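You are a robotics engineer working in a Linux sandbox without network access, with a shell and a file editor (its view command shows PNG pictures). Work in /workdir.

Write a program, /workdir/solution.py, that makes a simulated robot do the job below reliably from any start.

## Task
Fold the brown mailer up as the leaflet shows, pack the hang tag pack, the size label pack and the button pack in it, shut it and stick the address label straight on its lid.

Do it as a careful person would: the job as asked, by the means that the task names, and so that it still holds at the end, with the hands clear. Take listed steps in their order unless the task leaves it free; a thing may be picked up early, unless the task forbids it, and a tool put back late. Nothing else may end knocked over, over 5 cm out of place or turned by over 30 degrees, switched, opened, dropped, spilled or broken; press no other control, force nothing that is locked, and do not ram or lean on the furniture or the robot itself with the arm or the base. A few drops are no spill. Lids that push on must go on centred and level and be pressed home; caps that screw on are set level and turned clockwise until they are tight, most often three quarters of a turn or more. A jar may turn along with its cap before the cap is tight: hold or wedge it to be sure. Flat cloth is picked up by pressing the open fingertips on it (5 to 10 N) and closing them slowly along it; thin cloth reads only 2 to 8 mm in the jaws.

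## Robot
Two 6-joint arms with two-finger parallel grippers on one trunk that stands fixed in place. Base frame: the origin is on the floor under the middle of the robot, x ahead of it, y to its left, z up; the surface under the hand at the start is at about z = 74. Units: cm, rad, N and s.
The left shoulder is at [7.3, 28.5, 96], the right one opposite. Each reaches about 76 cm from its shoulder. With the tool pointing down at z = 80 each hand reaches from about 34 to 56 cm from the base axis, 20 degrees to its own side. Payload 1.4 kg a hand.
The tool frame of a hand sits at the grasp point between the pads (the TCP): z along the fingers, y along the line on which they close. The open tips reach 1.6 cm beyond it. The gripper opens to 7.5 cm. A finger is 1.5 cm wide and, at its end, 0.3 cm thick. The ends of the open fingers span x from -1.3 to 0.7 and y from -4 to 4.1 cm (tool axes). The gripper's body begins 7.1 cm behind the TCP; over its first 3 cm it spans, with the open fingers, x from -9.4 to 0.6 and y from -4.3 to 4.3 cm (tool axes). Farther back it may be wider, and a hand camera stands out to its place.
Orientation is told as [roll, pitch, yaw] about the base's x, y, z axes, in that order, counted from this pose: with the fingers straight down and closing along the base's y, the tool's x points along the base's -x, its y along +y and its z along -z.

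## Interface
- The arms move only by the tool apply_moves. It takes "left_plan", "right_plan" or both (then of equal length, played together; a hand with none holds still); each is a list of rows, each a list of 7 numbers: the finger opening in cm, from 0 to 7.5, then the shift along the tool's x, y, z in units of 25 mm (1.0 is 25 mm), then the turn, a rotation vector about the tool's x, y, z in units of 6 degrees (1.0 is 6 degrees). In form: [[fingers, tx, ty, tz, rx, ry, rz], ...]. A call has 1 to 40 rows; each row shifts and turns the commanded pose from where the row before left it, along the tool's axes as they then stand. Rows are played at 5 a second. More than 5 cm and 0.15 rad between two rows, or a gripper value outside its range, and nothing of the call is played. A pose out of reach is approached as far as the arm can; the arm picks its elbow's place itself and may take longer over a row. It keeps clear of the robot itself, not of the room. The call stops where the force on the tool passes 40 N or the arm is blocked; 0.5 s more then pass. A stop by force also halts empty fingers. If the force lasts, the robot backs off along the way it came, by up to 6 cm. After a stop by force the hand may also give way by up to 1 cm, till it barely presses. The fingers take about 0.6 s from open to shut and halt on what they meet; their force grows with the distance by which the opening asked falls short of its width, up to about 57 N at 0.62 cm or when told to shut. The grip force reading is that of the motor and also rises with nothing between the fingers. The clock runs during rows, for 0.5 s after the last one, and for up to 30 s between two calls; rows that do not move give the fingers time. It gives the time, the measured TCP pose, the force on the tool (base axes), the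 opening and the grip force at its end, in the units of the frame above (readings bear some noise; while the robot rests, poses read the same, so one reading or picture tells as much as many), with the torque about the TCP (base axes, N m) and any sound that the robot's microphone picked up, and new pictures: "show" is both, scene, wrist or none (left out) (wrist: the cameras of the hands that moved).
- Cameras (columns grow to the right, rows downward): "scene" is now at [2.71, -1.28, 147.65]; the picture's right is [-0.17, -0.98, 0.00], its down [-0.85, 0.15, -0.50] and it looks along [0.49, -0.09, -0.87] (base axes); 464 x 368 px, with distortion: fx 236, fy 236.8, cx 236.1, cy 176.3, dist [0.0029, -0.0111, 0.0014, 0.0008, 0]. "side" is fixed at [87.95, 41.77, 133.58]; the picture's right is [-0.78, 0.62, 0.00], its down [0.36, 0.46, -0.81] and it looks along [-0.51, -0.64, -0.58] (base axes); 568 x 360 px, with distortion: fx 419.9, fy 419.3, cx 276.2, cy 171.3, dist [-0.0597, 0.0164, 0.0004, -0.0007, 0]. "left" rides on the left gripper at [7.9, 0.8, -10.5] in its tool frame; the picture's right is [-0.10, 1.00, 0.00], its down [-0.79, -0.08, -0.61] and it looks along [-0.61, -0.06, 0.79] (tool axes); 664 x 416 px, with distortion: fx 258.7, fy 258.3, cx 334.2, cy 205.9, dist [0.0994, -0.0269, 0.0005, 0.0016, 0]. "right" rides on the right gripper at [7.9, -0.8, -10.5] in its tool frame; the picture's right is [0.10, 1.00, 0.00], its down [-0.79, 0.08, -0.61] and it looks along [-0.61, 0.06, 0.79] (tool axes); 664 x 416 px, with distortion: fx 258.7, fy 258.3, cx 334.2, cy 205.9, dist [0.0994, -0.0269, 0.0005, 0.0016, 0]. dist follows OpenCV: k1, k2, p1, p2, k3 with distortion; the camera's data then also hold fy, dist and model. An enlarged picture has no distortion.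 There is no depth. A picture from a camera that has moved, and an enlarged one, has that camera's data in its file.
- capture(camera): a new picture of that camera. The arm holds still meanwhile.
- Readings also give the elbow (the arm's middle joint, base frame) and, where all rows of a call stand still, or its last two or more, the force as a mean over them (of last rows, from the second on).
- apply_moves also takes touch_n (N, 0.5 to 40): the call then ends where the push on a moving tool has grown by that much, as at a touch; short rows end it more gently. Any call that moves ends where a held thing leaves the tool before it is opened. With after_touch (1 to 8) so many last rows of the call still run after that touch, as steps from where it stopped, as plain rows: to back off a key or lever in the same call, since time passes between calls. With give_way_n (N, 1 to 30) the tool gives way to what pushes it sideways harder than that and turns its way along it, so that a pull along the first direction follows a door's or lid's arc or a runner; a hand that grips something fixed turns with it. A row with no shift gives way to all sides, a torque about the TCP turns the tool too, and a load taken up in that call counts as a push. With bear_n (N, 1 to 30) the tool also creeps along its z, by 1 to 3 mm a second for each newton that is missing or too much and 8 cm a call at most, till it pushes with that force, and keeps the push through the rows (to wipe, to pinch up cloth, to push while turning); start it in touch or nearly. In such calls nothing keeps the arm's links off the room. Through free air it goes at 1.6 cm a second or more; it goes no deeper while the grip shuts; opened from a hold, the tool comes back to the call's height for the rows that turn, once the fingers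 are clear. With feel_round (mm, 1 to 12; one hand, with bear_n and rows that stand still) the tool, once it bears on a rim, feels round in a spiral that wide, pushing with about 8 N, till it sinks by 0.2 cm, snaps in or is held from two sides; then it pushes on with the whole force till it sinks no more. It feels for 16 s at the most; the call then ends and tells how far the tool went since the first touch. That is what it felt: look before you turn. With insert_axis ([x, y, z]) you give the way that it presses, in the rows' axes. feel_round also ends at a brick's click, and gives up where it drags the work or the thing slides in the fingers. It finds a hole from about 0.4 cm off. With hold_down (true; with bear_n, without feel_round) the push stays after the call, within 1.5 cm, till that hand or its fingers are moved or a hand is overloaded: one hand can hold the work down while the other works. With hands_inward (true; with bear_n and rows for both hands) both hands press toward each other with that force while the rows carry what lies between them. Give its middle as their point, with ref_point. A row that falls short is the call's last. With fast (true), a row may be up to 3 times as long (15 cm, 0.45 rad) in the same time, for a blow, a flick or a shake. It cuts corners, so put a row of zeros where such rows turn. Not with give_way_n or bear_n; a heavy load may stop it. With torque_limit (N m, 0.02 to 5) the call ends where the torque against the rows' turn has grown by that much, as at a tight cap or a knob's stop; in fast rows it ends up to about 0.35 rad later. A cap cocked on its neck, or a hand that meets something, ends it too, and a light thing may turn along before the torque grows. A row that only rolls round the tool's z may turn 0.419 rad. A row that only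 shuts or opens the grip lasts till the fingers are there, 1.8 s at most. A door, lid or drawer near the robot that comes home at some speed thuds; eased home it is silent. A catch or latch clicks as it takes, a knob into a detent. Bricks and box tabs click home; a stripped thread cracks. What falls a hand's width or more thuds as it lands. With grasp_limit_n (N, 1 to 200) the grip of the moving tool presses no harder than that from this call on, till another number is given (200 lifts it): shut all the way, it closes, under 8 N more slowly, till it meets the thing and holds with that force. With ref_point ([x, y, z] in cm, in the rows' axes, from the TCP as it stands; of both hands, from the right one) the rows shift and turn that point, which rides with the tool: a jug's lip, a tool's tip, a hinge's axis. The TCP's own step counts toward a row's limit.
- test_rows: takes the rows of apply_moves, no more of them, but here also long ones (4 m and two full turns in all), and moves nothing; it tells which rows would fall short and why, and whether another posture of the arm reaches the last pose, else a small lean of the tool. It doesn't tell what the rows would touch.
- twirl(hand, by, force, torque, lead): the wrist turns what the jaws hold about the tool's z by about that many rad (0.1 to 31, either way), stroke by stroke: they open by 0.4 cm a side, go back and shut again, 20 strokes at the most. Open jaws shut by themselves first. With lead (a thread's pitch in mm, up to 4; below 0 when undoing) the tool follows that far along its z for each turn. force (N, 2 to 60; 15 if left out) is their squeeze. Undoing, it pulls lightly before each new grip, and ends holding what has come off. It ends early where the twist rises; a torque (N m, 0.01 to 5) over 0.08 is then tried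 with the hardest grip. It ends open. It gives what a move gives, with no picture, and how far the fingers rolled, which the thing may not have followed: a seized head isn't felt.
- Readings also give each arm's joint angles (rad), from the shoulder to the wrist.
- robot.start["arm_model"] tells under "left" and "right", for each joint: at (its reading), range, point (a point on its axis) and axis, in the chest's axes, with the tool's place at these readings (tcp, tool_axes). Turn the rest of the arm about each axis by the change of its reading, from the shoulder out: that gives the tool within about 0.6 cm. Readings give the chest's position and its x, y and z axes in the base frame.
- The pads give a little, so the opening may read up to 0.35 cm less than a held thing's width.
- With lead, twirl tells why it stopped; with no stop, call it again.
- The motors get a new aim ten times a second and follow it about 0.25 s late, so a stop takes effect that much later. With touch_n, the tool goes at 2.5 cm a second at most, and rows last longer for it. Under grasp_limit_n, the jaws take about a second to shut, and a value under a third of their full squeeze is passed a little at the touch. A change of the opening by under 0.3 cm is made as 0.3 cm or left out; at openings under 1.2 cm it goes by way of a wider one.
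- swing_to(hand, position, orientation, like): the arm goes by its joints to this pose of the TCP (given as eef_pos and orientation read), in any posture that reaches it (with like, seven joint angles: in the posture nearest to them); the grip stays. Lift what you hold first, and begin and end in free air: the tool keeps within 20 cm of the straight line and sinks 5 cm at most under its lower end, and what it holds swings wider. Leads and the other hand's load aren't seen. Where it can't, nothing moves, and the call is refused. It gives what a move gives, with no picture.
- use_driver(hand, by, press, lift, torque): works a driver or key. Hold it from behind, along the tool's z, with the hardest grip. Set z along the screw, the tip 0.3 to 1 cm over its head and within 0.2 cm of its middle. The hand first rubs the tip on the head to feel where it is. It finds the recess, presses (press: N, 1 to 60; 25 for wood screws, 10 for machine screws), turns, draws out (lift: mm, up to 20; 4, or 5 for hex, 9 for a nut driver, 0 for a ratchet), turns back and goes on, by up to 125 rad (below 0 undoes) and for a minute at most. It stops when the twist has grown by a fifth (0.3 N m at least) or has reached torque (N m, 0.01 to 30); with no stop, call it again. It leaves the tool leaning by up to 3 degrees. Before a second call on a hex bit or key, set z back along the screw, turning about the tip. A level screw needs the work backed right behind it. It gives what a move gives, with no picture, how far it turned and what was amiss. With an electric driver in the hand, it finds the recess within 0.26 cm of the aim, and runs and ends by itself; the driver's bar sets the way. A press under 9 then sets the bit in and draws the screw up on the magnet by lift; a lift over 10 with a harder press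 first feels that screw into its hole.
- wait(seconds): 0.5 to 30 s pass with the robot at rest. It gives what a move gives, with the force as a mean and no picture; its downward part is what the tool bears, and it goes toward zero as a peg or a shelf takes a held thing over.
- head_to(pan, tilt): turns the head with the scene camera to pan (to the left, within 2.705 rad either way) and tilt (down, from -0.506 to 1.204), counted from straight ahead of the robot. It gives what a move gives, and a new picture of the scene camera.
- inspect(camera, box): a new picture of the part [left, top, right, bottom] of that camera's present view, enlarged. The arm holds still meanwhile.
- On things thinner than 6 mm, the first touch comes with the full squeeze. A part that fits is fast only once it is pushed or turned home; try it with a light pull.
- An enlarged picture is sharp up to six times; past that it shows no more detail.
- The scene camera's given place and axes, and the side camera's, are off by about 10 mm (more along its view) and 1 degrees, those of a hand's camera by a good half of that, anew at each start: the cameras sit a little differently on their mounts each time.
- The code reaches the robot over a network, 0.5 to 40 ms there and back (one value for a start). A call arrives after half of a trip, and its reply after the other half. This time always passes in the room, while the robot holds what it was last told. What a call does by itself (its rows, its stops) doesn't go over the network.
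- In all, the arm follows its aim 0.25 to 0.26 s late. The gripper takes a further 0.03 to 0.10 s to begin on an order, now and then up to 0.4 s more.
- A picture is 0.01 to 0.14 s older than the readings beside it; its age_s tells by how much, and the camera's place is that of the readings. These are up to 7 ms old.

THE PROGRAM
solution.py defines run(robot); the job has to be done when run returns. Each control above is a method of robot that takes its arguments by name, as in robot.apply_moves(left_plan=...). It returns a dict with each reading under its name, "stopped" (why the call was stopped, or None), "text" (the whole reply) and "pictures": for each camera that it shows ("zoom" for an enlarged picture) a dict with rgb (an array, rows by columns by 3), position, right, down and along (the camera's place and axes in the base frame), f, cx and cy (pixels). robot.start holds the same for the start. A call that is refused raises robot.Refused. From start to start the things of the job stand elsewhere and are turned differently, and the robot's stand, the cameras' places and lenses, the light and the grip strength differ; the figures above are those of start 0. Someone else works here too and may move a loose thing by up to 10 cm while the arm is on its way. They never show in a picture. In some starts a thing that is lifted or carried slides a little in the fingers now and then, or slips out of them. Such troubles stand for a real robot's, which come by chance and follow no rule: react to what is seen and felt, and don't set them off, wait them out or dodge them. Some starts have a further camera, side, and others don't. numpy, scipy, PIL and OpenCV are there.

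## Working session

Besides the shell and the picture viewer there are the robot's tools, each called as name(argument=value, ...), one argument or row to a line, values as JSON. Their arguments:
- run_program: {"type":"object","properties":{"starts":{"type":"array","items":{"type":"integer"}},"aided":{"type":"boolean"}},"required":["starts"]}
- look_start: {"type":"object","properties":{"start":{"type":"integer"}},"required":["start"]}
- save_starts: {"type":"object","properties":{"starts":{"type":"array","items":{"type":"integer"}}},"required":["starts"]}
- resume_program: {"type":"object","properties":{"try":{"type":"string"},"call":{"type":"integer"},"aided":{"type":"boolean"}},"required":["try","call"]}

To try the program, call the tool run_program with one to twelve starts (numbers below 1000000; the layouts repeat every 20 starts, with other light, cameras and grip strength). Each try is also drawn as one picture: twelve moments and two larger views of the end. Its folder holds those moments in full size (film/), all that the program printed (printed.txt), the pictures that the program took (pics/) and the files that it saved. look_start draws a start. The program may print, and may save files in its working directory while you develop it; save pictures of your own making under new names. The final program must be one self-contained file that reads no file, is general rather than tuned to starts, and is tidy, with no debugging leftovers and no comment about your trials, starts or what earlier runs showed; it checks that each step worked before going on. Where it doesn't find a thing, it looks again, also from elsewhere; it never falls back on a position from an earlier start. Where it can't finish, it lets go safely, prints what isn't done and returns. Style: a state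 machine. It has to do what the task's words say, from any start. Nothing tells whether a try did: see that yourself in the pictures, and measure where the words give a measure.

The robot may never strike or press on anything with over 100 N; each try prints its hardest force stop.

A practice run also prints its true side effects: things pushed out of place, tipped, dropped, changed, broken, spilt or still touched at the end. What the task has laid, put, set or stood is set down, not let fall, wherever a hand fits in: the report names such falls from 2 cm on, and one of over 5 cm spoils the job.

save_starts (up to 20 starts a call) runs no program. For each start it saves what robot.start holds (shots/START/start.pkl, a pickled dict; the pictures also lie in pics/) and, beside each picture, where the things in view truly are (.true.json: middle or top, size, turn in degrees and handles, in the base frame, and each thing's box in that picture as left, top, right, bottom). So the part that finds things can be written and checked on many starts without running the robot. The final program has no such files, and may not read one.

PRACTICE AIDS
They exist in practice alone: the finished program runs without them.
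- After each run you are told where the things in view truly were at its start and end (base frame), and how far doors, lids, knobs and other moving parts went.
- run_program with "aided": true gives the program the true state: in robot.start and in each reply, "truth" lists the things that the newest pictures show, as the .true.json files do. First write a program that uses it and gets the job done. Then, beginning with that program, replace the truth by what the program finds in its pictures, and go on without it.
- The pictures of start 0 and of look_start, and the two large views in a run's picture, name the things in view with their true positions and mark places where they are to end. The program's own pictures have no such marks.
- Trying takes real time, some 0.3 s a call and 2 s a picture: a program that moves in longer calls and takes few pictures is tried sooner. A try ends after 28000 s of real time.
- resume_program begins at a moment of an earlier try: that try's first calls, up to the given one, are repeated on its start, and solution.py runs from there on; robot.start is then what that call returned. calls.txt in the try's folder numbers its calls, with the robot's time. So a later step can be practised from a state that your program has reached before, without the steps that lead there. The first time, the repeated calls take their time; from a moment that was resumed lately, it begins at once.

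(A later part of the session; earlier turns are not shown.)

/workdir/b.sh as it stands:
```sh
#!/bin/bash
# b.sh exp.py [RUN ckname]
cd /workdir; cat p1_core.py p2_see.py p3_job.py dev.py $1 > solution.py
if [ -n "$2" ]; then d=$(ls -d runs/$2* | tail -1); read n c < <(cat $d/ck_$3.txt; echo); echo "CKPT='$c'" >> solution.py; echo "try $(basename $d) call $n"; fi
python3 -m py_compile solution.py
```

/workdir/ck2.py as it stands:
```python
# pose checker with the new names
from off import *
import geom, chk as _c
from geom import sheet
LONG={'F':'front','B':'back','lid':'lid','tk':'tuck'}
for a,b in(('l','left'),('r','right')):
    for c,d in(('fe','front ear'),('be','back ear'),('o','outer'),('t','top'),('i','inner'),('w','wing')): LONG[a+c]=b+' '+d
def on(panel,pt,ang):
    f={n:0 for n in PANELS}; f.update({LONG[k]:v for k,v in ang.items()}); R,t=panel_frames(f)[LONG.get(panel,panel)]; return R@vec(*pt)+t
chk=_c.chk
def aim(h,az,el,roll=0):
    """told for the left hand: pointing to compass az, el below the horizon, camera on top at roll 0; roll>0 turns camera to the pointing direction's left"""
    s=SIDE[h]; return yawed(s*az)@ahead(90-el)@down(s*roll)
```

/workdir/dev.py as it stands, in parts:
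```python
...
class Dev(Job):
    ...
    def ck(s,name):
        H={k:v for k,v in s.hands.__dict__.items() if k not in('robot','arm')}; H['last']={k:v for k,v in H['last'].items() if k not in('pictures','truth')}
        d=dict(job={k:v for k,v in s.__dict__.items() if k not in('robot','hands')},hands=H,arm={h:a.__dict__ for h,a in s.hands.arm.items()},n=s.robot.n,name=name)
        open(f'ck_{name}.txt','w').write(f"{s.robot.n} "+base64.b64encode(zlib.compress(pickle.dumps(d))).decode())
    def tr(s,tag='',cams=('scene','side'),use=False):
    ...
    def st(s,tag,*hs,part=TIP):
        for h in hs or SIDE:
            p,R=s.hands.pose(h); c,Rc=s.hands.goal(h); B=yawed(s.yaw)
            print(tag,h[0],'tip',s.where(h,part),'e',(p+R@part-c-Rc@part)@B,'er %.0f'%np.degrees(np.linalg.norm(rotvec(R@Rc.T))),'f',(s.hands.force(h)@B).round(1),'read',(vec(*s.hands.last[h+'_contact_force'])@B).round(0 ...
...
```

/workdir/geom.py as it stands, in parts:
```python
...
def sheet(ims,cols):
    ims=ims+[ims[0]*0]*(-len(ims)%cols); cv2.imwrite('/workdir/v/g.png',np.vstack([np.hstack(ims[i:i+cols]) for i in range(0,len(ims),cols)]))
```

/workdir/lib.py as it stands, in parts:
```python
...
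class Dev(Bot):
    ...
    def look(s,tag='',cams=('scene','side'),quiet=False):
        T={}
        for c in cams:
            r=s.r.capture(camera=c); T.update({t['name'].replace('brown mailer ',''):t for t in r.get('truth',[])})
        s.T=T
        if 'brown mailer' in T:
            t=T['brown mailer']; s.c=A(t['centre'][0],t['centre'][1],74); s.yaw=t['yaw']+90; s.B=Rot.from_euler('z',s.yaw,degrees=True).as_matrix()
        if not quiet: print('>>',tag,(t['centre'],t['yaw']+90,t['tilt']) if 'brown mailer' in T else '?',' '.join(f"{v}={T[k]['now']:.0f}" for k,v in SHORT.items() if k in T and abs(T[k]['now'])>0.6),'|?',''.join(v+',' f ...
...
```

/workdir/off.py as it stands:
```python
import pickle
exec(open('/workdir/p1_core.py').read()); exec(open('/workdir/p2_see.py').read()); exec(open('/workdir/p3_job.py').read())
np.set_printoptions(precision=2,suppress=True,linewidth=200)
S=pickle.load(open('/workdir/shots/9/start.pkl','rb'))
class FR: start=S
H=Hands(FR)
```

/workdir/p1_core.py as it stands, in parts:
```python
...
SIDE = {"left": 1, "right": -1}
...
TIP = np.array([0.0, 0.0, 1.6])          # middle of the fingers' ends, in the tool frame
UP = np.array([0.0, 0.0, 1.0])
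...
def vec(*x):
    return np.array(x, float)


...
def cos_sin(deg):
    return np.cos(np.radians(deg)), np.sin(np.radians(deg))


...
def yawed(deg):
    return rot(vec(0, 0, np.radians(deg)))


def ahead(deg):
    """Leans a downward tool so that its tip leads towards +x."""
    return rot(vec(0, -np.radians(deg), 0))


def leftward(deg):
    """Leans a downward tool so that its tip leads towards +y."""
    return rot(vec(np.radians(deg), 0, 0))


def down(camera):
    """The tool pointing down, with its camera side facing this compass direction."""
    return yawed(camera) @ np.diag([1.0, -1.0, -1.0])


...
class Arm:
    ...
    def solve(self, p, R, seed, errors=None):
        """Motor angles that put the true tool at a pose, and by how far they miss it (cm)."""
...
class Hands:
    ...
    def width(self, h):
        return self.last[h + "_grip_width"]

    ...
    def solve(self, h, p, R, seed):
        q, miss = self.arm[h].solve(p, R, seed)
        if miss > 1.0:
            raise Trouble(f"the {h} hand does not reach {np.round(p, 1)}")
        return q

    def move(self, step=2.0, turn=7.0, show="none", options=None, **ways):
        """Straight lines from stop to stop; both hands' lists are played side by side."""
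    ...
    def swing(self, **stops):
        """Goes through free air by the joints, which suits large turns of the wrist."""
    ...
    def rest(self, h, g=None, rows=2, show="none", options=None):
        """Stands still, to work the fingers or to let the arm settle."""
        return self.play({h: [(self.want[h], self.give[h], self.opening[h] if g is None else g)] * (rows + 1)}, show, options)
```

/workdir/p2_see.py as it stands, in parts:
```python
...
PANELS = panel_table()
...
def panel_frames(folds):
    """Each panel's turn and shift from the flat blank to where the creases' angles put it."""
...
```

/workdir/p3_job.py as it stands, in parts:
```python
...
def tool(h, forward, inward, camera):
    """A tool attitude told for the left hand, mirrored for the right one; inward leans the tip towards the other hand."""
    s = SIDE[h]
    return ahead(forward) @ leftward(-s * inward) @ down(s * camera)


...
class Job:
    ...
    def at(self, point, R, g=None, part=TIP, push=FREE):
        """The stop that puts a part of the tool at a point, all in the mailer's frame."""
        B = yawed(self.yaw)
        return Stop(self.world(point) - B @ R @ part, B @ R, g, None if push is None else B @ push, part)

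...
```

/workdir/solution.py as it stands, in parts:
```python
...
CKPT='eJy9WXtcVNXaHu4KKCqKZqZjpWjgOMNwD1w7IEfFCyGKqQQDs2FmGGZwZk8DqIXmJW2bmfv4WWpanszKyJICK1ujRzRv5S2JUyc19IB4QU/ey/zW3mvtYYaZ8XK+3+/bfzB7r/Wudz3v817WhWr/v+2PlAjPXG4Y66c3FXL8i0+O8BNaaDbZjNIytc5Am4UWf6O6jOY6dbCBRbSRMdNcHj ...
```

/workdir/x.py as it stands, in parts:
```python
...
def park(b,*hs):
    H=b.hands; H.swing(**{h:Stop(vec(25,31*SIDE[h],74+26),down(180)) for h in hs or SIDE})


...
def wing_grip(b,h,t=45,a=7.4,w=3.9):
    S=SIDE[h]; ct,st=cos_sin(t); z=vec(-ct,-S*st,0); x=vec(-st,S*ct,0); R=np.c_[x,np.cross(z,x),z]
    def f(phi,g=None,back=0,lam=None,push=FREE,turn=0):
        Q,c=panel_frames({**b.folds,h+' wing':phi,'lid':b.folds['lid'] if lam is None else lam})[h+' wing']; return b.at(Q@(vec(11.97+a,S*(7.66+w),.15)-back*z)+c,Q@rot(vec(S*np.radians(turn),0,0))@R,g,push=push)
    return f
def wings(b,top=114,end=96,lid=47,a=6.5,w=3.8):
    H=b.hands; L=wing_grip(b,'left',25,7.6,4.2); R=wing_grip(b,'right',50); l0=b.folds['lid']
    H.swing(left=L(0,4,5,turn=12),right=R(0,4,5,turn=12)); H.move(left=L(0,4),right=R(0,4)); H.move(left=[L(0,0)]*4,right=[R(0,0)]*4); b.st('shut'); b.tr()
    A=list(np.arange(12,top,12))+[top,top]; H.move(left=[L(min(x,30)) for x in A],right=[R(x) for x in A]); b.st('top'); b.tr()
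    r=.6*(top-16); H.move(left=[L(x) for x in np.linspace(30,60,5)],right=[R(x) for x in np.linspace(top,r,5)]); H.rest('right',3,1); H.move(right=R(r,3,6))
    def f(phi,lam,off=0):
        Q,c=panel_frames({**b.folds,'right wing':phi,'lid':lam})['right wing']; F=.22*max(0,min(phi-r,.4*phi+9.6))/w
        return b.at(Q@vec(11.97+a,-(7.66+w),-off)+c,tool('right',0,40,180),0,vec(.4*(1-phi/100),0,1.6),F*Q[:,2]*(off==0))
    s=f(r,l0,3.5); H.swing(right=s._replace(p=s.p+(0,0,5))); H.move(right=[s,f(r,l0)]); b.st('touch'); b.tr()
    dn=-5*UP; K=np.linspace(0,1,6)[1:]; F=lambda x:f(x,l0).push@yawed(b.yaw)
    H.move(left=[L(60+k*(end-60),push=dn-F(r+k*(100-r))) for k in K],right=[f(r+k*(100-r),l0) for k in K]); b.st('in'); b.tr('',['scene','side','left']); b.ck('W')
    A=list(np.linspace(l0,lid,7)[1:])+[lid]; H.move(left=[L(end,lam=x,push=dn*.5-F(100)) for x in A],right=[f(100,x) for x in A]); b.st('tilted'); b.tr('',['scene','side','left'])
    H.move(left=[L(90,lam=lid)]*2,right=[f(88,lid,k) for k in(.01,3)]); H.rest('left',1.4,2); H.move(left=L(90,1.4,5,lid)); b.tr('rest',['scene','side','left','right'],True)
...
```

View /workdir/v/a.png

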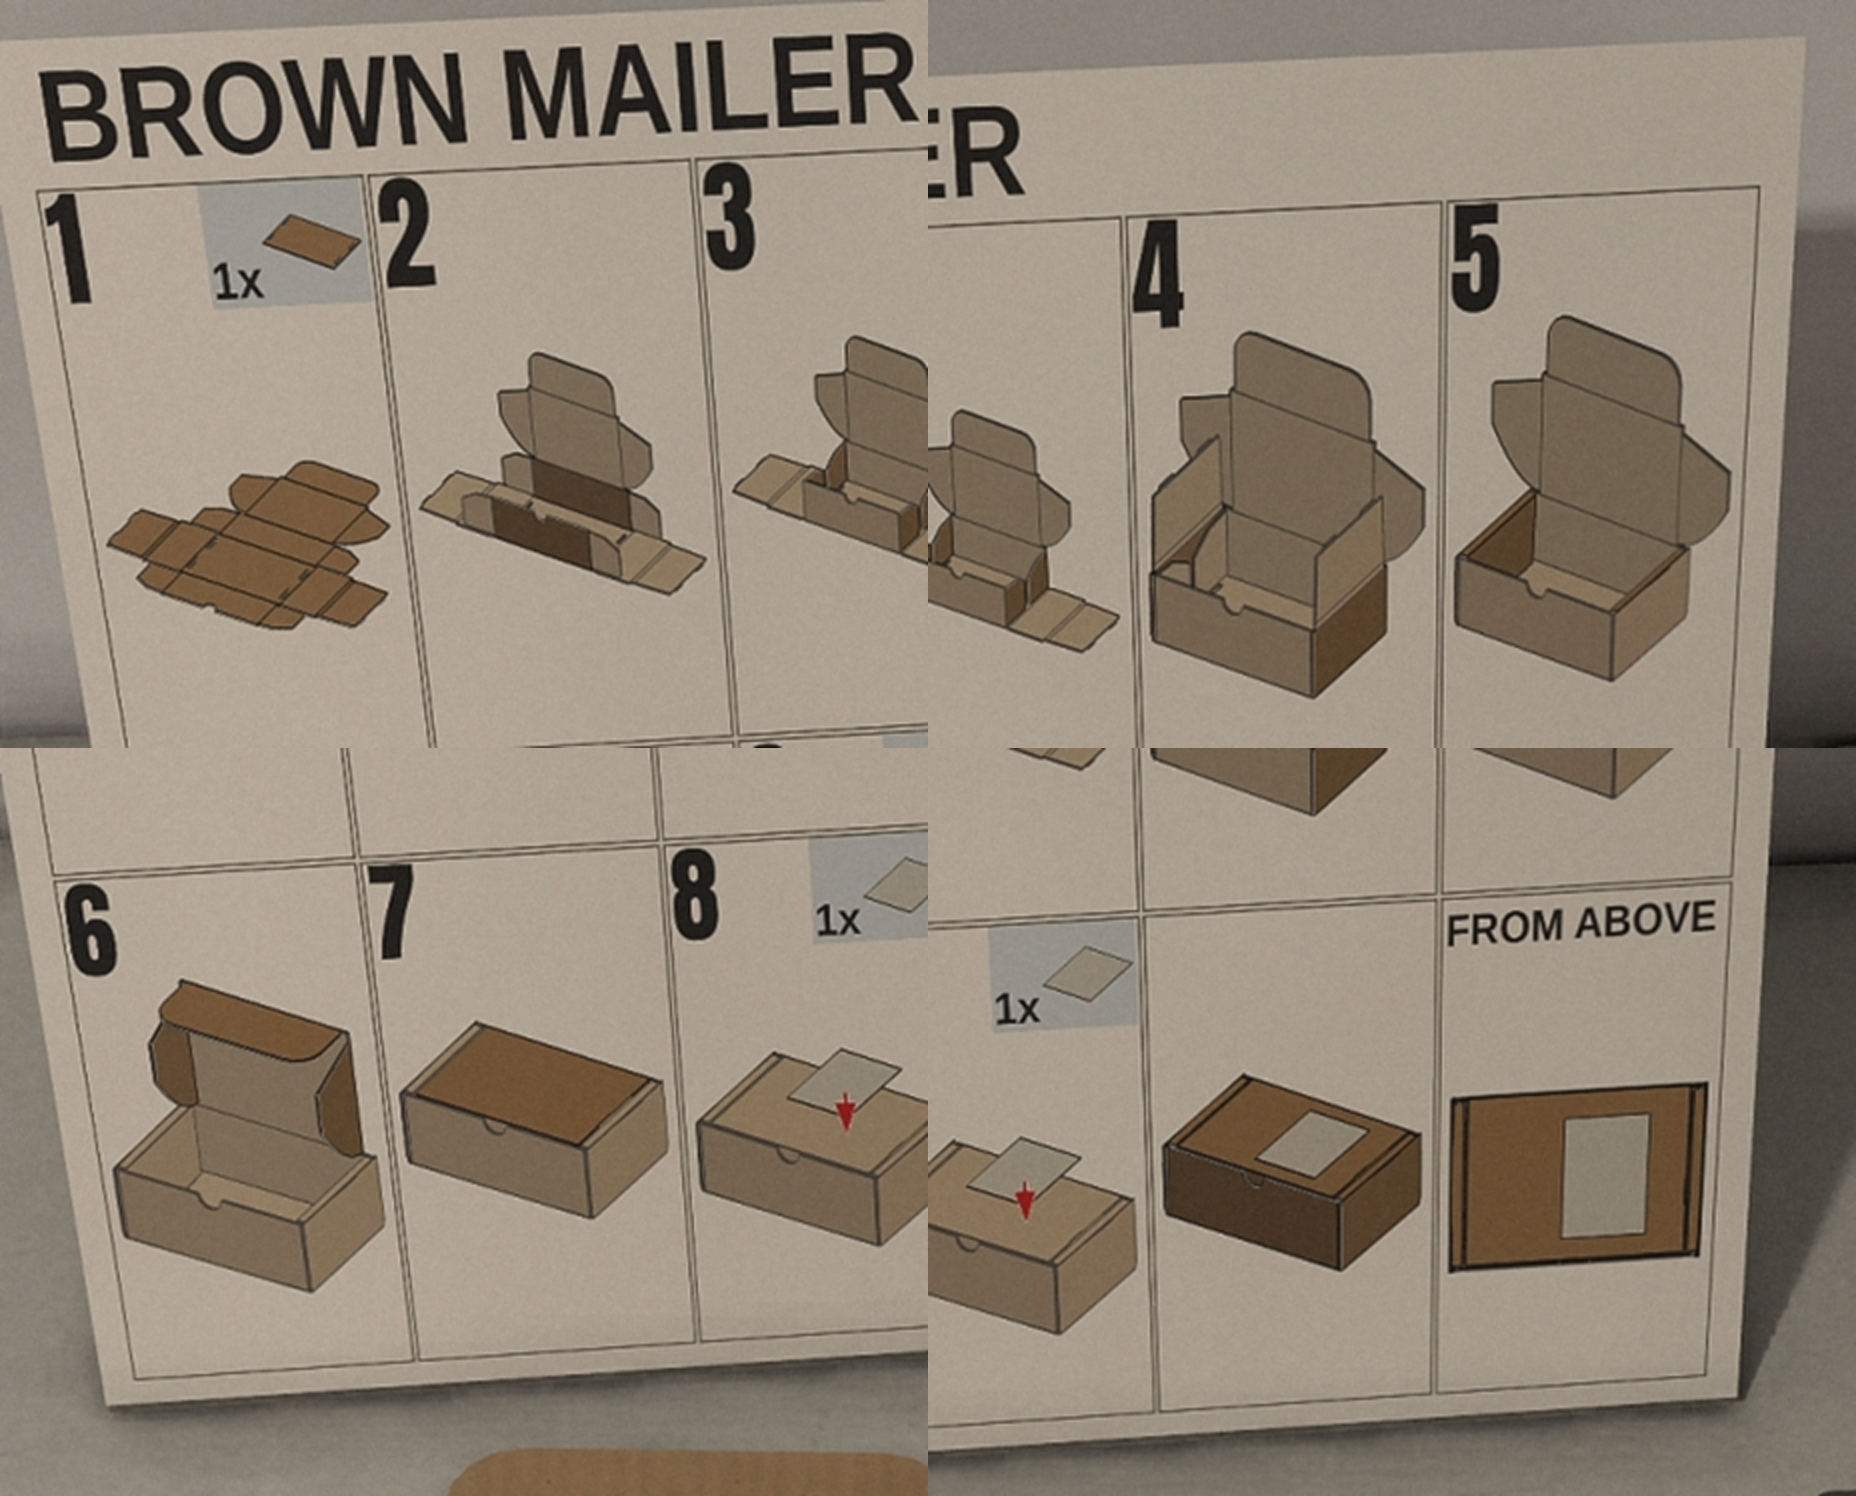

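```bash
cd /workdir
cat chk.py; sed -n 1,60p p2_see.py
```

```text
from geom import *
import geom
from lib import *
def chk(tag,ang,L=None,R=None,c=(39,0,74),yaw=0,ims=None,views=((200,25),(270,10)),skip=()):
    c=A(*c); B=Rz(yaw); bx=box(ang,c,B); o=tag; P={}; g=[(bx,(90,150,215))]
    for h,T,col in(('left',L,(230,150,110)),('right',R,(120,200,120))):
        if T is None: continue
        tip,Rr,gg=T; Rw=B@Rr; P[h],q,e=arm(h,c+B@A(*tip)-Rw@A(0,0,1.6),Rw,gg); g.append((P[h],col))
        m=np.minimum(q-K[h].lim[:,0],K[h].lim[:,1]-q); d=dist([p for p in P[h] if p.name!='tip'],[b for b in bx if b.name not in skip])
        zt=min(p.V[:,2].min() for p in P[h] if p.name not in('tip','fin'))-74
        o+=f' | {h[0]} ik{e:.1f} j{m.argmin()}:{m.min():.2f} box{d[0]:.1f}({d[1]},{d[2]}) pl{dist(P[h],PLAT)[0]:.1f} z{zt:.1f}'
    if len(P)==2: d=dist(P['left'],P['right']); o+=f' | LR {d[0]:.1f}({d[1]},{d[2]})'
    print(o)
    if ims is not None:
        for az,el in views: ims.append(render(g,c+(0,0,10),az,el,span=55))

# ---------------------------------------------------------------- the mailer's shape

def both_sides(half):
    return half + [(u, -v) for u, v in half[::-1]]


def panel_table():
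    """name: (parent, point on the crease, crease axis, outline), all on the flat blank."""
    notch = [(-11.85 + 1.05 * s, 1.05 * c) for c, s in map(cos_sin, (90, 60, 30, 0))]
    corner = [(26.0 + 2.45 * s, 4.8 + 2.45 * c) for c, s in map(cos_sin, (0, 22, 45, 68, 90))]
    panels = {
        "base": (None, (0, 0), (0, 1), both_sides([(-5.67, 8.83), (5.67, 8.83)])),
        "front": ("base", (-5.67, 0), (0, 1), both_sides(notch + [(-11.85, 8.5), (-5.67, 8.5)])),
        "back": ("base", (5.67, 0), (0, -1), both_sides([(5.67, 8.5), (11.97, 8.5)])),
        "lid": ("back", (11.97, 0), (0, -1), both_sides([(11.97, 7.66), (22.9, 7.66)])),
        "tuck": ("lid", (22.95, 0), (0, -1), both_sides([(22.95, 7.25)] + corner)),
    }
    ear = [(5.98, 8.5), (5.98, 13.4), (6.3, 13.65), (10.15, 13.65), (11.5, 11.3), (11.75, 8.5)]
    inner = [(5.35, 15.81), (5.1, 21.8), (4.05, 21.8), (3.9, 22.1), (2.1, 22.1), (1.9, 21.8)]
    wing = [(12.15, 7.66), (12.4, 8.6), (12.8, 9.6), (13.5, 10.6), (15.0, 12.0), (16.7, 13.0), (20.3, 13.0), (22.25, 7.66)]
    for side, s in SIDE.items():
        for name, parent, crease, outline in (
                ("front ear", "front", 8.5, [(-u, v) for u, v in ear]),
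                ("back ear", "back", 8.5, ear),
                ("outer", "base", 8.83, [(-5.8, 8.83), (-5.8, 15.1), (5.8, 15.1), (5.8, 8.83)]),
                ("top", side + " outer", 15.14, [(-5.4, 15.14), (-5.4, 15.81), (5.4, 15.81), (5.4, 15.14)]),
                ("inner", side + " top", 15.81, inner + [(-u, v) for u, v in inner[::-1]]),
                ("wing", "lid", 7.66, wing)):
            panels[f"{side} {name}"] = (parent, (0, s * crease), (s, 0), [(u, s * v) for u, v in outline])
    return panels


PANELS = panel_table()
CARD = 0.3
GRID, GRID_ORIGIN = 20, vec(22, 30)      # cells per cm, and the base's middle, in maps of the flat blank


def panel_frames(folds):
    """Each panel's turn and shift from the flat blank to where the creases' angles put it."""
    frames = {"base": (np.eye(3), np.zeros(3))}
    for name, (parent, point, axis, _) in PANELS.items():
        if parent:
            (R, t), pivot = frames[parent], vec(*point, CARD / 2)
            turn = rot(vec(*axis, 0) * np.radians(folds[name]))
            frames[name] = R @ turn, t + R @ (pivot - turn @ pivot)
    return frames


def outline_map():
    """Signed distance from the flat blank's outline, negative inside."""
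    inside = np.zeros((60 * GRID, 60 * GRID), np.uint8)
    for *_, outline in PANELS.values():
        cv2.fillPoly(inside, [np.round((np.array(outline) + GRID_ORIGIN) * GRID).astype(np.int32)], 1)
    inside = cv2.morphologyEx(inside, cv2.MORPH_CLOSE, np.ones((7, 7)))
    signed = cv2.distanceTransform(1 - inside, cv2.DIST_L2, 5) - cv2.distanceTransform(inside, cv2.DIST_L2, 5)
    return cv2.GaussianBlur(signed / GRID, (0, 0), 1)


OUTLINE = outline_map()
```

```bash
cd /workdir; cat > t1.py <<'E'
from ck2 import *
base=dict(F=89,B=88,lfe=90,rfe=90,lbe=90,rbe=90,lo=90,ro=90,lt=88,rt=88,li=92,ri=92)
def fr(ang):
    f={n:0 for n in PANELS}; f.update({LONG[k]:v for k,v in ang.items()}); return panel_frames(f)
def wipe(h,dv,g,fw=10,inw=55,lam=0):
    S=SIDE[h]; Q,c=fr({**base,'lid':lam})['lid']; R=tool(h,fw,inw,90); R=leftward(-S*inw)@down(S*90); R=ahead(lam-2)@R
    return Q@vec(11.97+7,S*(7.66+dv),g/2-.1)+c-R@vec(-.55,0,0),R,g
ims=[]
for c in((40,-5,74),(35,-5,74)):
  for dv,g,phi in((3.5,3.6,60),(-2.6,3.6,125),(-3.2,.6,176)):
    chk(f'wipe {dv}',{**base,'lw':phi,'rw':phi},wipe('left',dv,g),wipe('right',dv,g),c,ims=ims if c[0]==40 and dv==-2.6 else None,views=((200,25),))
def tk(h,th,t,lam,cam,r=3.6,v=5):
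    S=SIDE[h]; ang={**base,'lw':96,'rw':96,'lid':lam,'tk':th}; Q,c=fr(ang)['tuck']; ct,st=cos_sin(t); z=vec(-ct,-S*st,0); x=cam*vec(-st,S*ct,0)
    return ang,(Q@vec(22.95+r,S*v,.15)+c,Q@np.c_[x,np.cross(z,x),z],.3)
hold=(vec(-1,8.5,6.7),tool('left',10,40,180),0)
for c in((40,-5,74),(35,-5,74)):
 for t in(25,50,70):
  for cam in(1,-1):
    for th,lam in((0,0),(108,0),(108,-15)):
        ang,R=tk('right',th,t,lam,cam); chk(f'{c[0]} t{t} c{cam} {th} {lam}',ang,hold,R,c,ims=ims if c[0]==40 and t==50 and lam==0 else None,views=((200,25),))
sheet(ims,3)
E
python3 t1.py
```

```text
wipe 3.5 | l ik0.0 j4:0.62 box2.4(fin,lw) pl7.9 z12.4 | r ik0.0 j5:0.54 box2.4(fin,rw) pl7.8 z12.4 | LR 22.3(tip,tip)
wipe -2.6 | l ik0.0 j4:0.68 box0.1(fin,lid) pl7.8 z12.4 | r ik0.0 j4:0.59 box0.1(fin,lid) pl7.9 z12.4 | LR 10.1(tip,tip)
wipe -3.2 | l ik0.0 j4:0.68 box0.1(fin,lw) pl7.6 z12.3 | r ik0.0 j4:0.59 box0.1(fin,rw) pl7.7 z12.3 | LR 8.9(tip,tip)
wipe 3.5 | l ik0.0 j4:0.63 box2.4(fin,lw) pl8.4 z12.4 | r ik0.0 j5:0.55 box2.4(fin,rw) pl8.4 z12.4 | LR 22.3(tip,tip)
wipe -2.6 | l ik0.0 j4:0.70 box0.1(fin,lid) pl8.3 z12.4 | r ik0.0 j4:0.60 box0.1(fin,lid) pl8.5 z12.4 | LR 10.1(tip,tip)
wipe -3.2 | l ik0.0 j4:0.70 box0.1(fin,lw) pl8.1 z12.3 | r ik0.0 j4:0.60 box0.1(fin,rw) pl8.3 z12.3 | LR 8.9(tip,tip)
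40 t25 c1 0 0 | l ik0.0 j4:0.97 box2.1(fin,lw) pl7.8 z10.2 | r ik0.0 j3:0.19 box1.0(fin,tk) pl7.5 z19.8 | LR 12.6(body,fin)
40 t25 c1 108 0 | l ik0.0 j4:0.97 box2.1(fin,lw) pl7.8 z10.2 | r ik40.2 j2:0.00 box0.2(fin,rw) pl-4.1 z4.9 | LR 7.9(tip,mount)
40 t25 c1 108 -15 | l ik0.0 j4:0.97 box2.3(fin,lt) pl7.8 z10.2 | r ik10.3 j3:0.00 box0.2(fin,rw) pl1.7 z10.6 | LR 8.8(tip,mount)
40 t25 c-1 0 0 | l ik0.0 j4:0.97 box2.1(fin,lw) pl7.8 z10.2 | r ik0.0 j5:0.27 box1.0(fin,tk) pl7.8 z20.1 | LR 15.1(body,tip)
40 t25 c-1 108 0 | l ik0.0 j4:0.97 box2.1(fin,lw) pl7.8 z10.2 | r ik37.5 j2:0.00 box-0.1(fin,rw) pl-2.6 z5.8 | LR 12.8(tip,cam)
40 t25 c-1 108 -15 | l ik0.0 j4:0.97 box2.3(fin,lt) pl7.8 z10.2 | r ik11.1 j3:0.00 box-0.1(fin,rw) pl3.7 z10.6 | LR 12.6(fin,cam)
40 t50 c1 0 0 | l ik0.0 j4:0.97 box2.1(fin,lw) pl7.8 z10.2 | r ik0.0 j3:0.48 box0.9(fin,tk) pl7.9 z20.2 | LR 15.3(body,tip)
40 t50 c1 108 0 | l ik0.0 j4:0.97 box2.1(fin,lw) pl7.8 z10.2 | r ik37.4 j2:0.00 box-0.2(fin,rw) pl-2.8 z5.6 | LR 12.9(tip,mount)
40 t50 c1 108 -15 | l ik0.0 j4:0.97 box2.3(fin,lt) pl7.8 z10.2 | r ik11.5 j3:0.00 box-0.2(fin,rw) pl3.3 z10.5 | LR 13.5(tip,mount)
40 t50 c-1 0 0 | l ik0.0 j4:0.97 box2.1(fin,lw) pl7.8 z10.2 | r ik0.0 j5:0.37 box0.9(fin,tk) pl7.8 z18.4 | LR 15.2(body,tip)
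40 t50 c-1 108 0 | l ik0.0 j4:0.97 box2.1(fin,lw) pl7.8 z10.2 | r ik18.5 j3:0.00 box-0.2(fin,rw) pl4.3 z6.1 | LR 13.9(tip,tip)
40 t50 c-1 108 -15 | l ik0.0 j4:0.97 box2.3(fin,lt) pl7.8 z10.2 | r ik3.3 j3:0.00 box-0.2(fin,rw) pl7.3 z12.4 | LR 14.3(fin,tip)
40 t70 c1 0 0 | l ik0.0 j4:0.97 box2.1(fin,lw) pl7.8 z10.2 | r ik0.0 j4:0.33 box0.8(fin,tk) pl8.0 z16.0 | LR 15.4(fin,tip)
40 t70 c1 108 0 | l ik0.0 j4:0.97 box2.1(fin,lw) pl7.8 z10.2 | r ik22.5 j3:0.00 box-0.0(fin,rw) pl0.9 z5.9 | LR 13.9(tip,tip)
40 t70 c1 108 -15 | l ik0.0 j4:0.97 box2.3(fin,lt) pl7.8 z10.2 | r ik5.4 j3:0.00 box-0.0(fin,rw) pl7.3 z11.9 | LR 14.5(tip,tip)
40 t70 c-1 0 0 | l ik0.0 j4:0.97 box2.1(fin,lw) pl7.8 z10.2 | r ik0.0 j4:0.31 box0.8(fin,tk) pl7.5 z14.6 | LR 15.0(fin,tip)
40 t70 c-1 108 0 | l ik0.0 j4:0.97 box2.1(fin,lw) pl7.8 z10.2 | r ik7.3 j3:0.00 box0.1(fin,rw) pl6.9 z10.3 | LR 14.1(tip,tip)
40 t70 c-1 108 -15 | l ik0.0 j4:0.97 box2.3(fin,lt) pl7.8 z10.2 | r ik0.0 j3:0.07 box0.1(fin,rw) pl7.1 z12.4 | LR 14.5(fin,tip)
35 t25 c1 0 0 | l ik0.0 j2:0.84 box2.1(fin,lw) pl6.7 z10.2 | r ik0.0 j3:0.33 box1.0(fin,tk) pl8.2 z20.5 | LR 12.6(body,fin)
35 t25 c1 108 0 | l ik0.0 j2:0.84 box2.1(fin,lw) pl6.7 z10.2 | r ik23.5 j2:0.00 box0.2(fin,rw) pl-4.1 z1.9 | LR 7.9(tip,mount)
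35 t25 c1 108 -15 | l ik0.0 j2:0.84 box2.3(fin,lt) pl6.7 z10.2 | r ik16.3 j3:0.00 box0.2(fin,rw) pl-0.2 z9.8 | LR 8.8(tip,mount)
35 t25 c-1 0 0 | l ik0.0 j2:0.84 box2.1(fin,lw) pl6.7 z10.2 | r ik0.0 j5:0.24 box1.0(fin,tk) pl8.4 z20.7 | LR 15.1(body,tip)
35 t25 c-1 108 0 | l ik0.0 j2:0.84 box2.1(fin,lw) pl6.7 z10.2 | r ik46.3 j1:0.00 box-0.1(fin,rw) pl-4.1 z-1.6 | LR 12.8(tip,cam)
35 t25 c-1 108 -15 | l ik0.0 j2:0.84 box2.3(fin,lt) pl6.7 z10.2 | r ik20.3 j2:0.00 box-0.1(fin,rw) pl0.8 z10.1 | LR 12.6(fin,cam)
35 t50 c1 0 0 | l ik0.0 j2:0.84 box2.1(fin,lw) pl6.7 z10.2 | r ik0.0 j3:0.60 box0.9(fin,tk) pl8.6 z20.9 | LR 15.3(body,tip)
35 t50 c1 108 0 | l ik0.0 j2:0.84 box2.1(fin,lw) pl6.7 z10.2 | r ik43.1 j1:0.00 box-0.2(fin,rw) pl-4.1 z0.2 | LR 12.9(tip,mount)
35 t50 c1 108 -15 | l ik0.0 j2:0.84 box2.3(fin,lt) pl6.7 z10.2 | r ik20.5 j2:0.00 box-0.2(fin,rw) pl0.6 z10.0 | LR 13.5(tip,mount)
35 t50 c-1 0 0 | l ik0.0 j2:0.84 box2.1(fin,lw) pl6.7 z10.2 | r ik0.0 j5:0.35 box0.9(fin,tk) pl8.3 z18.4 | LR 15.2(body,tip)
35 t50 c-1 108 0 | l ik0.0 j2:0.84 box2.1(fin,lw) pl6.7 z10.2 | r ik28.1 j2:0.00 box-0.2(fin,rw) pl-0.4 z7.4 | LR 13.9(tip,tip)
35 t50 c-1 108 -15 | l ik0.0 j2:0.84 box2.3(fin,lt) pl6.7 z10.2 | r ik8.5 j3:0.00 box-0.2(fin,rw) pl4.7 z10.8 | LR 14.3(fin,tip)
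35 t70 c1 0 0 | l ik0.0 j2:0.84 box2.1(fin,lw) pl6.7 z10.2 | r ik0.0 j4:0.33 box0.8(fin,tk) pl8.6 z16.0 | LR 15.4(fin,tip)
35 t70 c1 108 0 | l ik0.0 j2:0.84 box2.1(fin,lw) pl6.7 z10.2 | r ik31.0 j2:0.00 box-0.0(fin,rw) pl-1.8 z6.2 | LR 13.9(tip,tip)
35 t70 c1 108 -15 | l ik0.0 j2:0.84 box2.3(fin,lt) pl6.7 z10.2 | r ik11.6 j3:0.00 box-0.0(fin,rw) pl3.4 z10.3 | LR 14.5(tip,tip)
35 t70 c-1 0 0 | l ik0.0 j2:0.84 box2.1(fin,lw) pl6.7 z10.2 | r ik0.0 j4:0.31 box0.8(fin,tk) pl8.0 z14.6 | LR 15.0(fin,tip)
35 t70 c-1 108 0 | l ik0.0 j2:0.84 box2.1(fin,lw) pl6.7 z10.2 | r ik11.6 j3:0.00 box0.1(fin,rw) pl7.0 z8.6 | LR 14.1(tip,tip)
35 t70 c-1 108 -15 | l ik0.0 j2:0.84 box2.3(fin,lt) pl6.7 z10.2 | r ik1.8 j3:0.00 box0.1(fin,rw) pl7.3 z12.4 | LR 14.5(fin,tip)
```

```bash
cd /workdir; python3 - <<'E'
s=open('xl.py').read()
i=s.index('def wings(b'); s=s[:i]
s+='''def wings(b,top=120,dbg=True):
    H=b.hands; G={h:wing_grip(b,h,48) for h in SIDE}; r=.6*(top-16); A=list(np.arange(12,top,12))+[top,top]
    both=lambda f:{h:f(G[h]) for h in SIDE}
    H.swing(**both(lambda f:f(0,4,5,turn=12))); H.move(**both(lambda f:f(0,4))); H.move(**both(lambda f:[f(0,0)]*4)); b.st('shut'); b.tr()
    H.move(left=[G['left'](min(x,30)) for x in A],right=[G['right'](x) for x in A]); b.st('top'); b.tr()
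    H.move(right=[G['right'](x) for x in np.linspace(top,50,6)]); H.move(left=[G['left'](x) for x in A[2:]]); b.st('top'); b.tr()
    H.move(left=[G['left'](x) for x in np.linspace(top,r,5)],right=[G['right'](x) for x in np.linspace(50,r,5)])
    H.move(**both(lambda f:[f(r,2.5)]*2)); H.move(**both(lambda f:f(r,2.5,6))); b.tr('rest',['scene','side','left','right'],True)
def wipe(b,a=7,inw=55):
    H=b.hands; Q,c=panel_frames(b.folds)['lid']; lean=b.folds['lid']+b.folds['back']-90
    def f(h,dv,n,g=None,push=0,up=0):
        S=SIDE[h]; g=n+.5 if g is None else g
        return b.at(Q@vec(11.97+a+up,S*(7.66+dv),n+.15-g/2)+c,ahead(lean)@leftward(-S*inw)@down(S*90),g,vec(-.55,0,1.6),vec(0,-S*push,0))
    both=lambda *K:{h:[f(h,*k) for k in K] for h in SIDE}
    H.swing(**{h:f(h,7,3.6,5,0,4) for h in SIDE}); H.move(**both((4.5,3.6,5),(2,3.6,4.6))); b.st('at'); b.tr('',['scene','side','left','right'])
    H.move(**both((0,3.7,4.4,1.5),(-1.5,3.5,4.1,2),(-2.5,3,3.6,2.3),(-2.9,2.4,2.9,2))); b.st('wiped'); b.tr('',['scene','side','left','right'])
    H.move(**both((-3.1,1.7,2.1,1.5),(-3.2,1,1.4,1),(-3.2,.4,.6,0)),options=dict(grasp_limit_n=20)); H.move(**both(*[(-3.2,.15,0,0)]*6)); b.st('shut'); b.tr('',['scene','side','left','right'])
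    H.move(**both((-3.1,1,1.4,1),(-2.9,2.2,2.7,1),(-2.2,3.2,3.8,.5),(-.5,3.8,4.6),(2,3.8,5),(6,3.8,5,0,3)),options=dict(grasp_limit_n=200)); b.tr('rest',['scene','side','left','right'],True)
def ridge(b,h,n=15):
    H=b.hands; S=SIDE[h]; R=tool(h,10,40,180); f=lambda z,n=0,o=0:b.at((-1,S*(8.45+o),6.7+z),R,0,TIP,-n*UP)
    H.swing(**{h:f(4,0,3)}); H.move(**{h:[f(1),f(0),f(0,n)]}); b.st('ridge',h)
def tuck(b,h='right',r=3.9,v=0):
    H=b.hands; look=lambda t:(b.st(t,h,part=A(H.width(h))),b.tr('',['scene','side','left','right'])); l0=b.folds['lid']
    R=lambda al:ahead(al)@down(270); s=np.sign(R(0)[0,1]); A=lambda g:vec(0,s*g/2,1.6)
    def f(lam,th,al,g,load=1,off=0,up=0):
        Q,c=panel_frames({**b.folds,'lid':lam,'tuck':th})['tuck']; ct,st=cos_sin(th); Fn=.33*min(th,.4*th+9.6)/r; Ml=.34*np.clip(lam-l0,-.4*abs(lam)-9.6,.4*abs(lam)+9.6)
        Ft=(Ml-Fn*(r+11*ct))/max(11*st,5)
        return b.at(Q@vec(22.95+r+up,v,-off)+c,R(al),g,A(g),load*(Fn*Q[:,2]+Ft*Q[:,0]))
    H.swing(**{h:f(l0,0,8,4,0,2,5)}); H.move(**{h:[f(l0,0,8,4,0,2),f(l0,0,5,2,0,1),f(l0,0,3,1.2,0,.5),f(l0,4,3,0,0,-.15)]}); H.rest(h,0,2); look('pinch')
    H.move(**{h:[f(l,t,l+t,0,0,-.15) for l,t in((-4,15),(-8,30),(-11,45),(-12,58),(-12,70))]}); look('70')
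    H.move(**{h:[f(*x) for x in((-12,70,58,1.2,.7),(-12,72,55,2.2),(-5,80,45,3),(5,92,35,3),(15,104,35,3))]}); look('104'); b.ck('T')
    H.move(**{h:[f(*x,3) for x in((25,108,35),(35,108,37),(45,108,40))]}); look('45')
    H.move(**{h:[f(*x,3) for x in((52,108,43),(58,108,45))]}); look('58')
    H.move(**{h:[f(*x,3) for x in((64,106,50),(69,103,50),(69,103,50))]}); look('69')
    H.move(**{h:[f(69,100,50,3,0),f(69,100,50,3,0,2,-1),f(69,100,40,3,0,3,-6)]}); b.tr('off',['scene','side','left','right'],True); b.ck('U')
def press(b,h='right',a=9):
    H=b.hands; l0=b.folds['lid']
    def f(lam,n=0,off=0):
        Q,c=panel_frames({**b.folds,'lid':lam})['lid']; return b.at(Q@vec(11.97+a,0,-off)+c,ahead(5)@down(270),0,TIP,n*Q[:,2])
    H.move(**{h:[f(l0,0,3),f(l0)]}); H.move(**{h:[f(x,3) for x in np.linspace(l0,92,5)]+[f(92,6)]*2}); b.st('down',h); b.tr('',['scene','side','left','right'])
    H.move(**{h:[f(90),f(90,0,5)]}); b.tr('free',['scene','side','left','right'],True)
'''
open('xl.py','w').write(s)
E
cat > x1.py <<'E'
def run(robot):
    b=Dev(robot); H=b.hands
    b.tr('',use=True); wings(b); b.ck('W'); wipe(b); b.ck('V')
E
cat xl.py x1.py > x.py; ./b.sh x.py 077 P
```

```text
try 077_start9 call 684
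```

resume_program(
  try="077_start9",
  call=684,
  aided=true,
)

```text
start 9: the program crashed; ended at 858 s after 23 calls; force stops 0; side effects: none; picture: runs/080_start9/film.png
truly, at the start (base frame, cm): brown mailer middle [39.2, 0.7, 74.1], turned -84.0 degrees; hang tag pack middle [48.7, -31.8, 74.8], turned 155.0 degrees; brown mailer inside top [39.6, 0.7, 74.3], turned -84.0 degrees; size label pack middle [55.3, -17.5, 74.8], turned -117.0 degrees; button pack middle [30.2, -20.9, 74.8], turned -93.0 degrees; address label middle [50.1, 25.4, 81.5], turned -56.0 degrees; brown mailer left front ear middle [29.4, 10.7, 74.1], turned to -0.0 degrees (shut 90.0, open 0.0); brown mailer left outer wall middle [37.9, 12.6, 74.1], turned to -0.0 degrees (shut 90.0, open 0.0); brown mailer left wall top middle [37.5, 16.1, 74.1], turned to 0.0 degrees (shut 90.0, open 0.0); brown mailer right inner wall middle [41.2, -18.1, 74.1], turned to 0.0 degrees (shut 90.0, open 0.0); brown mailer front wall middle [30.4, -0.2, 74.1], turned to 0.0 degrees (shut 90.0, open 0.0); brown mailer left inner wall middle [37.1, 19.5, 74.1], turned to 0.0 degrees (shut 90.0, open 0.0); brown mailer right front ear middle [31.7, -11.2, 74.1], turned to -0.0 degrees (shut 90.0, open 0.0); brown mailer right wall top middle [40.8, -14.7, 74.1], turned to 0.0 degrees (shut 90.0, open 0.0); brown mailer right outer wall middle [40.4, -11.2, 74.1], turned to -0.0 degrees (shut 90.0, open 0.0); brown mailer left back ear middle [46.6, 12.5, 74.1], turned to 0.0 degrees (shut 90.0, open 0.0)
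truly, at the end (base frame, cm): brown mailer middle [40.4, -5.1, 74.1], turned -84.0 degrees; hang tag pack middle [40.7, -4.5, 75.1], turned -84.0 degrees; brown mailer inside top [40.8, -5.1, 74.3], turned -84.0 degrees; size label pack middle [40.9, -4.8, 76.8], turned -85.0 degrees; button pack middle [40.8, -4.6, 78.5], turned -84.0 degrees; address label middle [50.1, 25.4, 81.5], turned -56.0 degrees; brown mailer left lid wing middle [43.4, 4.1, 86.0], turned to 60.8 degrees (shut 90.0, open 0.0); brown mailer right lid wing middle [45.1, -13.5, 86.0], turned to 61.4 degrees (shut 90.0, open 0.0); brown mailer left wall top middle [39.5, 3.4, 80.5], turned to 79.4 degrees (shut 90.0, open 0.0); brown mailer right wall top middle [41.2, -13.6, 80.5], turned to 86.3 degrees (shut 90.0, open 0.0); brown mailer tuck flap middle [46.5, -4.5, 94.2], turned to -0.2 degrees (shut 90.0, open 0.0); brown mailer lid middle [46.3, -4.5, 85.9], turned to -1.0 degrees (shut 90.0, open 0.0); brown mailer left outer wall middle [39.5, 3.7, 77.3], turned to 89.6 degrees (shut 90.0, open 0.0); brown mailer left inner wall middle [39.6, 3.0, 77.5], turned to 99.9 degrees (shut 90.0, open 0.0); brown mailer right outer wall middle [41.2, -13.9, 77.3], turned to 89.6 degrees (shut 90.0, open 0.0); brown mailer right inner wall middle [41.1, -13.2, 77.4], turned to 93.1 degrees (shut 90.0, open 0.0)
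truly, parts that move: brown mailer left front ear turns from 90 (shut) to 0 (open) degrees: -0 at the start, -0 to -0 on the way, -0 at the end; brown mailer left outer wall turns from 90 (shut) to 0 (open) degrees: -0 at the start, -0 to 89.6 on the way, 89.6 at the end; brown mailer left wall top turns from 90 (shut) to 0 (open) degrees: 0 at the start, 0 to 79.4 on the way, 79.4 at the end; brown mailer right inner wall turns from 90 (shut) to 0 (open) degrees: 0 at the start, 0 to 93.1 on the way, 93.1 at the end; brown mailer front wall turns from 90 (shut) to 0 (open) degrees: 0 at the start, 0 to 89.2 on the way, 89.2 at the end; brown mailer left inner wall turns from 90 (shut) to 0 (open) degrees: 0 at the start, 0 to 99.9 on the way, 99.9 at the end; brown mailer right front ear turns from 90 (shut) to 0 (open) degrees: -0 at the start, -0 to -0 on the way, -0 at the end; brown mailer right wall top turns from 90 (shut) to 0 (open) degrees: 0 at the start, 0 to 86.3 on the way, 86.3 at the end
>>  ([39.7, -4.9, 74.1], 5.0, 0) F=89 rbe=90 lt=79 ro=90 rt=86 ri=93
shut l tip [ 6.66 11.65 13.9 ] e [-0.07  0.09  0.09] er 0 f [ 0.2 -0.6 -0.5] read [-2.  1.  1.] g 0.19
shut r tip [  6.73 -11.67  13.82] e [ 0.   -0.11  0.01] er 0 f [-0.6  0.1  0.2] read [0. 0. 1.] g 0.22
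>>  ([39.7, -5.0, 74.4], 5.0, 2) rbe=90 lo=90 lt=79 ro=90 rt=86 ri=93 lid=-1
top l tip [ 4.74 11.1  14.05] e [-0.05  0.07  0.09] er 1 f [ 1.  -0.9 -0.9] read [-1.  0.  2.] g 0.19
top r tip [ 3.46 -5.78 14.07] e [ 0.09 -0.06 -0.  ] er 0 f [-0.8  0.   0.4] read [1. 1. 0.] g 0.22
>>  ([40.1, -5.1, 74.2], 6.0, 1) rbe=90 lo=90 lt=79 ro=90 rt=86 ri=93 lid=-2 lw=29 rw=120
top l tip [ 3.4   5.53 14.27] e [ 0.04 -0.18  0.2 ] er 1 f [ 0.   0.7 -0.3] read [-1.  1.  0.] g 0.19
top r tip [  3.96 -10.32  14.09] e [ 0.21 -0.15  0.05] er 1 f [-0.4  0.2  0.2] read [ 0. -1. -1.] g 0.19
>>  ([40.3, -5.1, 74.2], 6.0, 0) rbe=90 lt=79 li=100 ro=90 rt=86 ri=93 lid=-3 lw=118 rw=52
>> rest ([40.4, -5.1, 74.1], 6.0, 0) lo=90 lt=79 li=100 ro=90 rt=86 ri=93 lid=-1 lw=61 rw=61
Traceback (most recent call last):
  File "solution.py", line 1005, in run
    b.tr('',use=True); wings(b); b.ck('W'); wipe(b); b.ck('V')
                                            ~~~~^^^
  File "solution.py", line 976, in wipe
    H.swing(**{h:f(h,7,3.6,5,0,4) for h in SIDE}); H.move(**both((4.5,3.6,5),(2,3.6,4.6))); b.st('at'); b.tr('',['scene','side','left','right'])
    ~~~~~~~^^^^^^^^^^^^^^^^^^^^^^^^^^^^^^^^^^^^^^
  File "solution.py", line 252, in swing
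    tracks[h] = [(self.want[h], self.give[h], g), (self.solve(h, p, R, self.want[h]), np.zeros(6), g)]
                                                   ~~~~~~~~~~^^^^^^^^^^^^^^^^^^^^^^^
  File "solution.py", line 226, in solve
    raise Trouble(f"the {h} hand does not reach {np.round(p, 1)}")
<run_path>.Trouble: the right hand does not reach [ 49.4 -19.   92. ]
```

```bash
cd /workdir; cat > ld.py <<'E'
from off import *
import base64,zlib,glob
exec(open('/workdir/dev.py').read()); exec(open('/workdir/xl.py').read())
def load(run,name):
    global CKPT
    d=sorted(glob.glob(f'/workdir/runs/{run}*'))[-1]; CKPT=open(f'{d}/ck_{name}.txt').read().split()[1]
    D=pickle.loads(zlib.decompress(base64.b64decode(CKPT)))
    class R: start=D['hands']['last']; Refused=Exception
    return Dev(R)
E
cat > t2.py <<'E'
from ld import *
b=load('080','W'); H=b.hands; print(b.folds,b.centre,b.yaw); h='right'; print(H.arm[h].limits.T,H.want[h])
R=yawed(b.yaw)@ahead(-4)@leftward(55)@down(270)
for p in([49.4,-19,92],[47,-19,92],[45,-19,92],[47,-12,88]):
    print(p,H.arm[h].solve(vec(*p),R,H.want[h]),H.arm[h].solve(vec(*p),R,vec(0,.5,1,0,1,-1)))
E
python3 t2.py
```

```text
{'base': 0.0, 'front': 89.2, 'back': 85.5, 'lid': -1.0, 'tuck': -0.2, 'left front ear': 89.5, 'left back ear': 92.7, 'left outer': 89.6, 'left top': 79.4, 'left inner': 99.9, 'left wing': 60.8, 'right front ear': 89.5, 'right back ear': 89.5, 'right outer': 89.6, 'right top': 86.3, 'right inner': 93.1, 'right wing': 61.4} [41.36 -3.6  74.  ] 6.795776879037305
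[[-2.58 -1.54  0.03 -1.54  0.03 -2.06]
 [ 3.02  2.06  3.05  1.54  3.11  2.06]] [ 0.28 -0.06  2.21  0.3   1.35 -0.19]
[49.4, -19, 92] (array([-0.03,  0.89,  0.95,  1.54,  0.64, -1.82]), np.float64(2.8178332930360774)) (array([-0.03,  0.89,  0.95,  1.54,  0.64, -1.82]), np.float64(2.8178332930361174))
[47, -19, 92] (array([-0.03,  0.76,  1.17,  1.54,  0.64, -1.82]), np.float64(0.08059492158102359)) (array([-0.03,  0.76,  1.17,  1.54,  0.64, -1.82]), np.float64(0.08059492158105344))
[45, -19, 92] (array([-0.03,  0.68,  1.32,  1.48,  0.64, -1.82]), 0.0) (array([-0.03,  0.68,  1.32,  1.48,  0.64, -1.82]), 0.0)
[47, -12, 88] (array([ 0.13,  0.75,  1.35,  1.15,  0.62, -1.55]), 0.0) (array([ 0.13,  0.75,  1.35,  1.15,  0.62, -1.55]), 0.0)
```

```bash
cd /workdir; python3 - <<'E'
s=open('xl.py').read()
s=s.replace("Q,c=panel_frames(b.folds)['lid']; lean=b.folds['lid']+b.folds['back']-90\n","Q,c=panel_frames({**b.folds,'back':88})['lid']; lean=5\n").replace("ahead(lean)@leftward(-S*inw)@down(S*90),g,vec(-.55,0,1.6)","ahead(lean+2*up)@leftward(-S*inw)@down(S*90),g,vec(-.55,0,1.6)")
open('xl.py','w').write(s)
E
cat > x1.py <<'E'
def run(robot):
    b=Dev(robot); H=b.hands
    wipe(b); b.ck('V'); park(b); ridge(b,'left'); b.tr('',use=True); b.ck('H')
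E
cat xl.py x1.py > x.py; ./b.sh x.py 080 W
```

```text
try 080_start9 call 707
```

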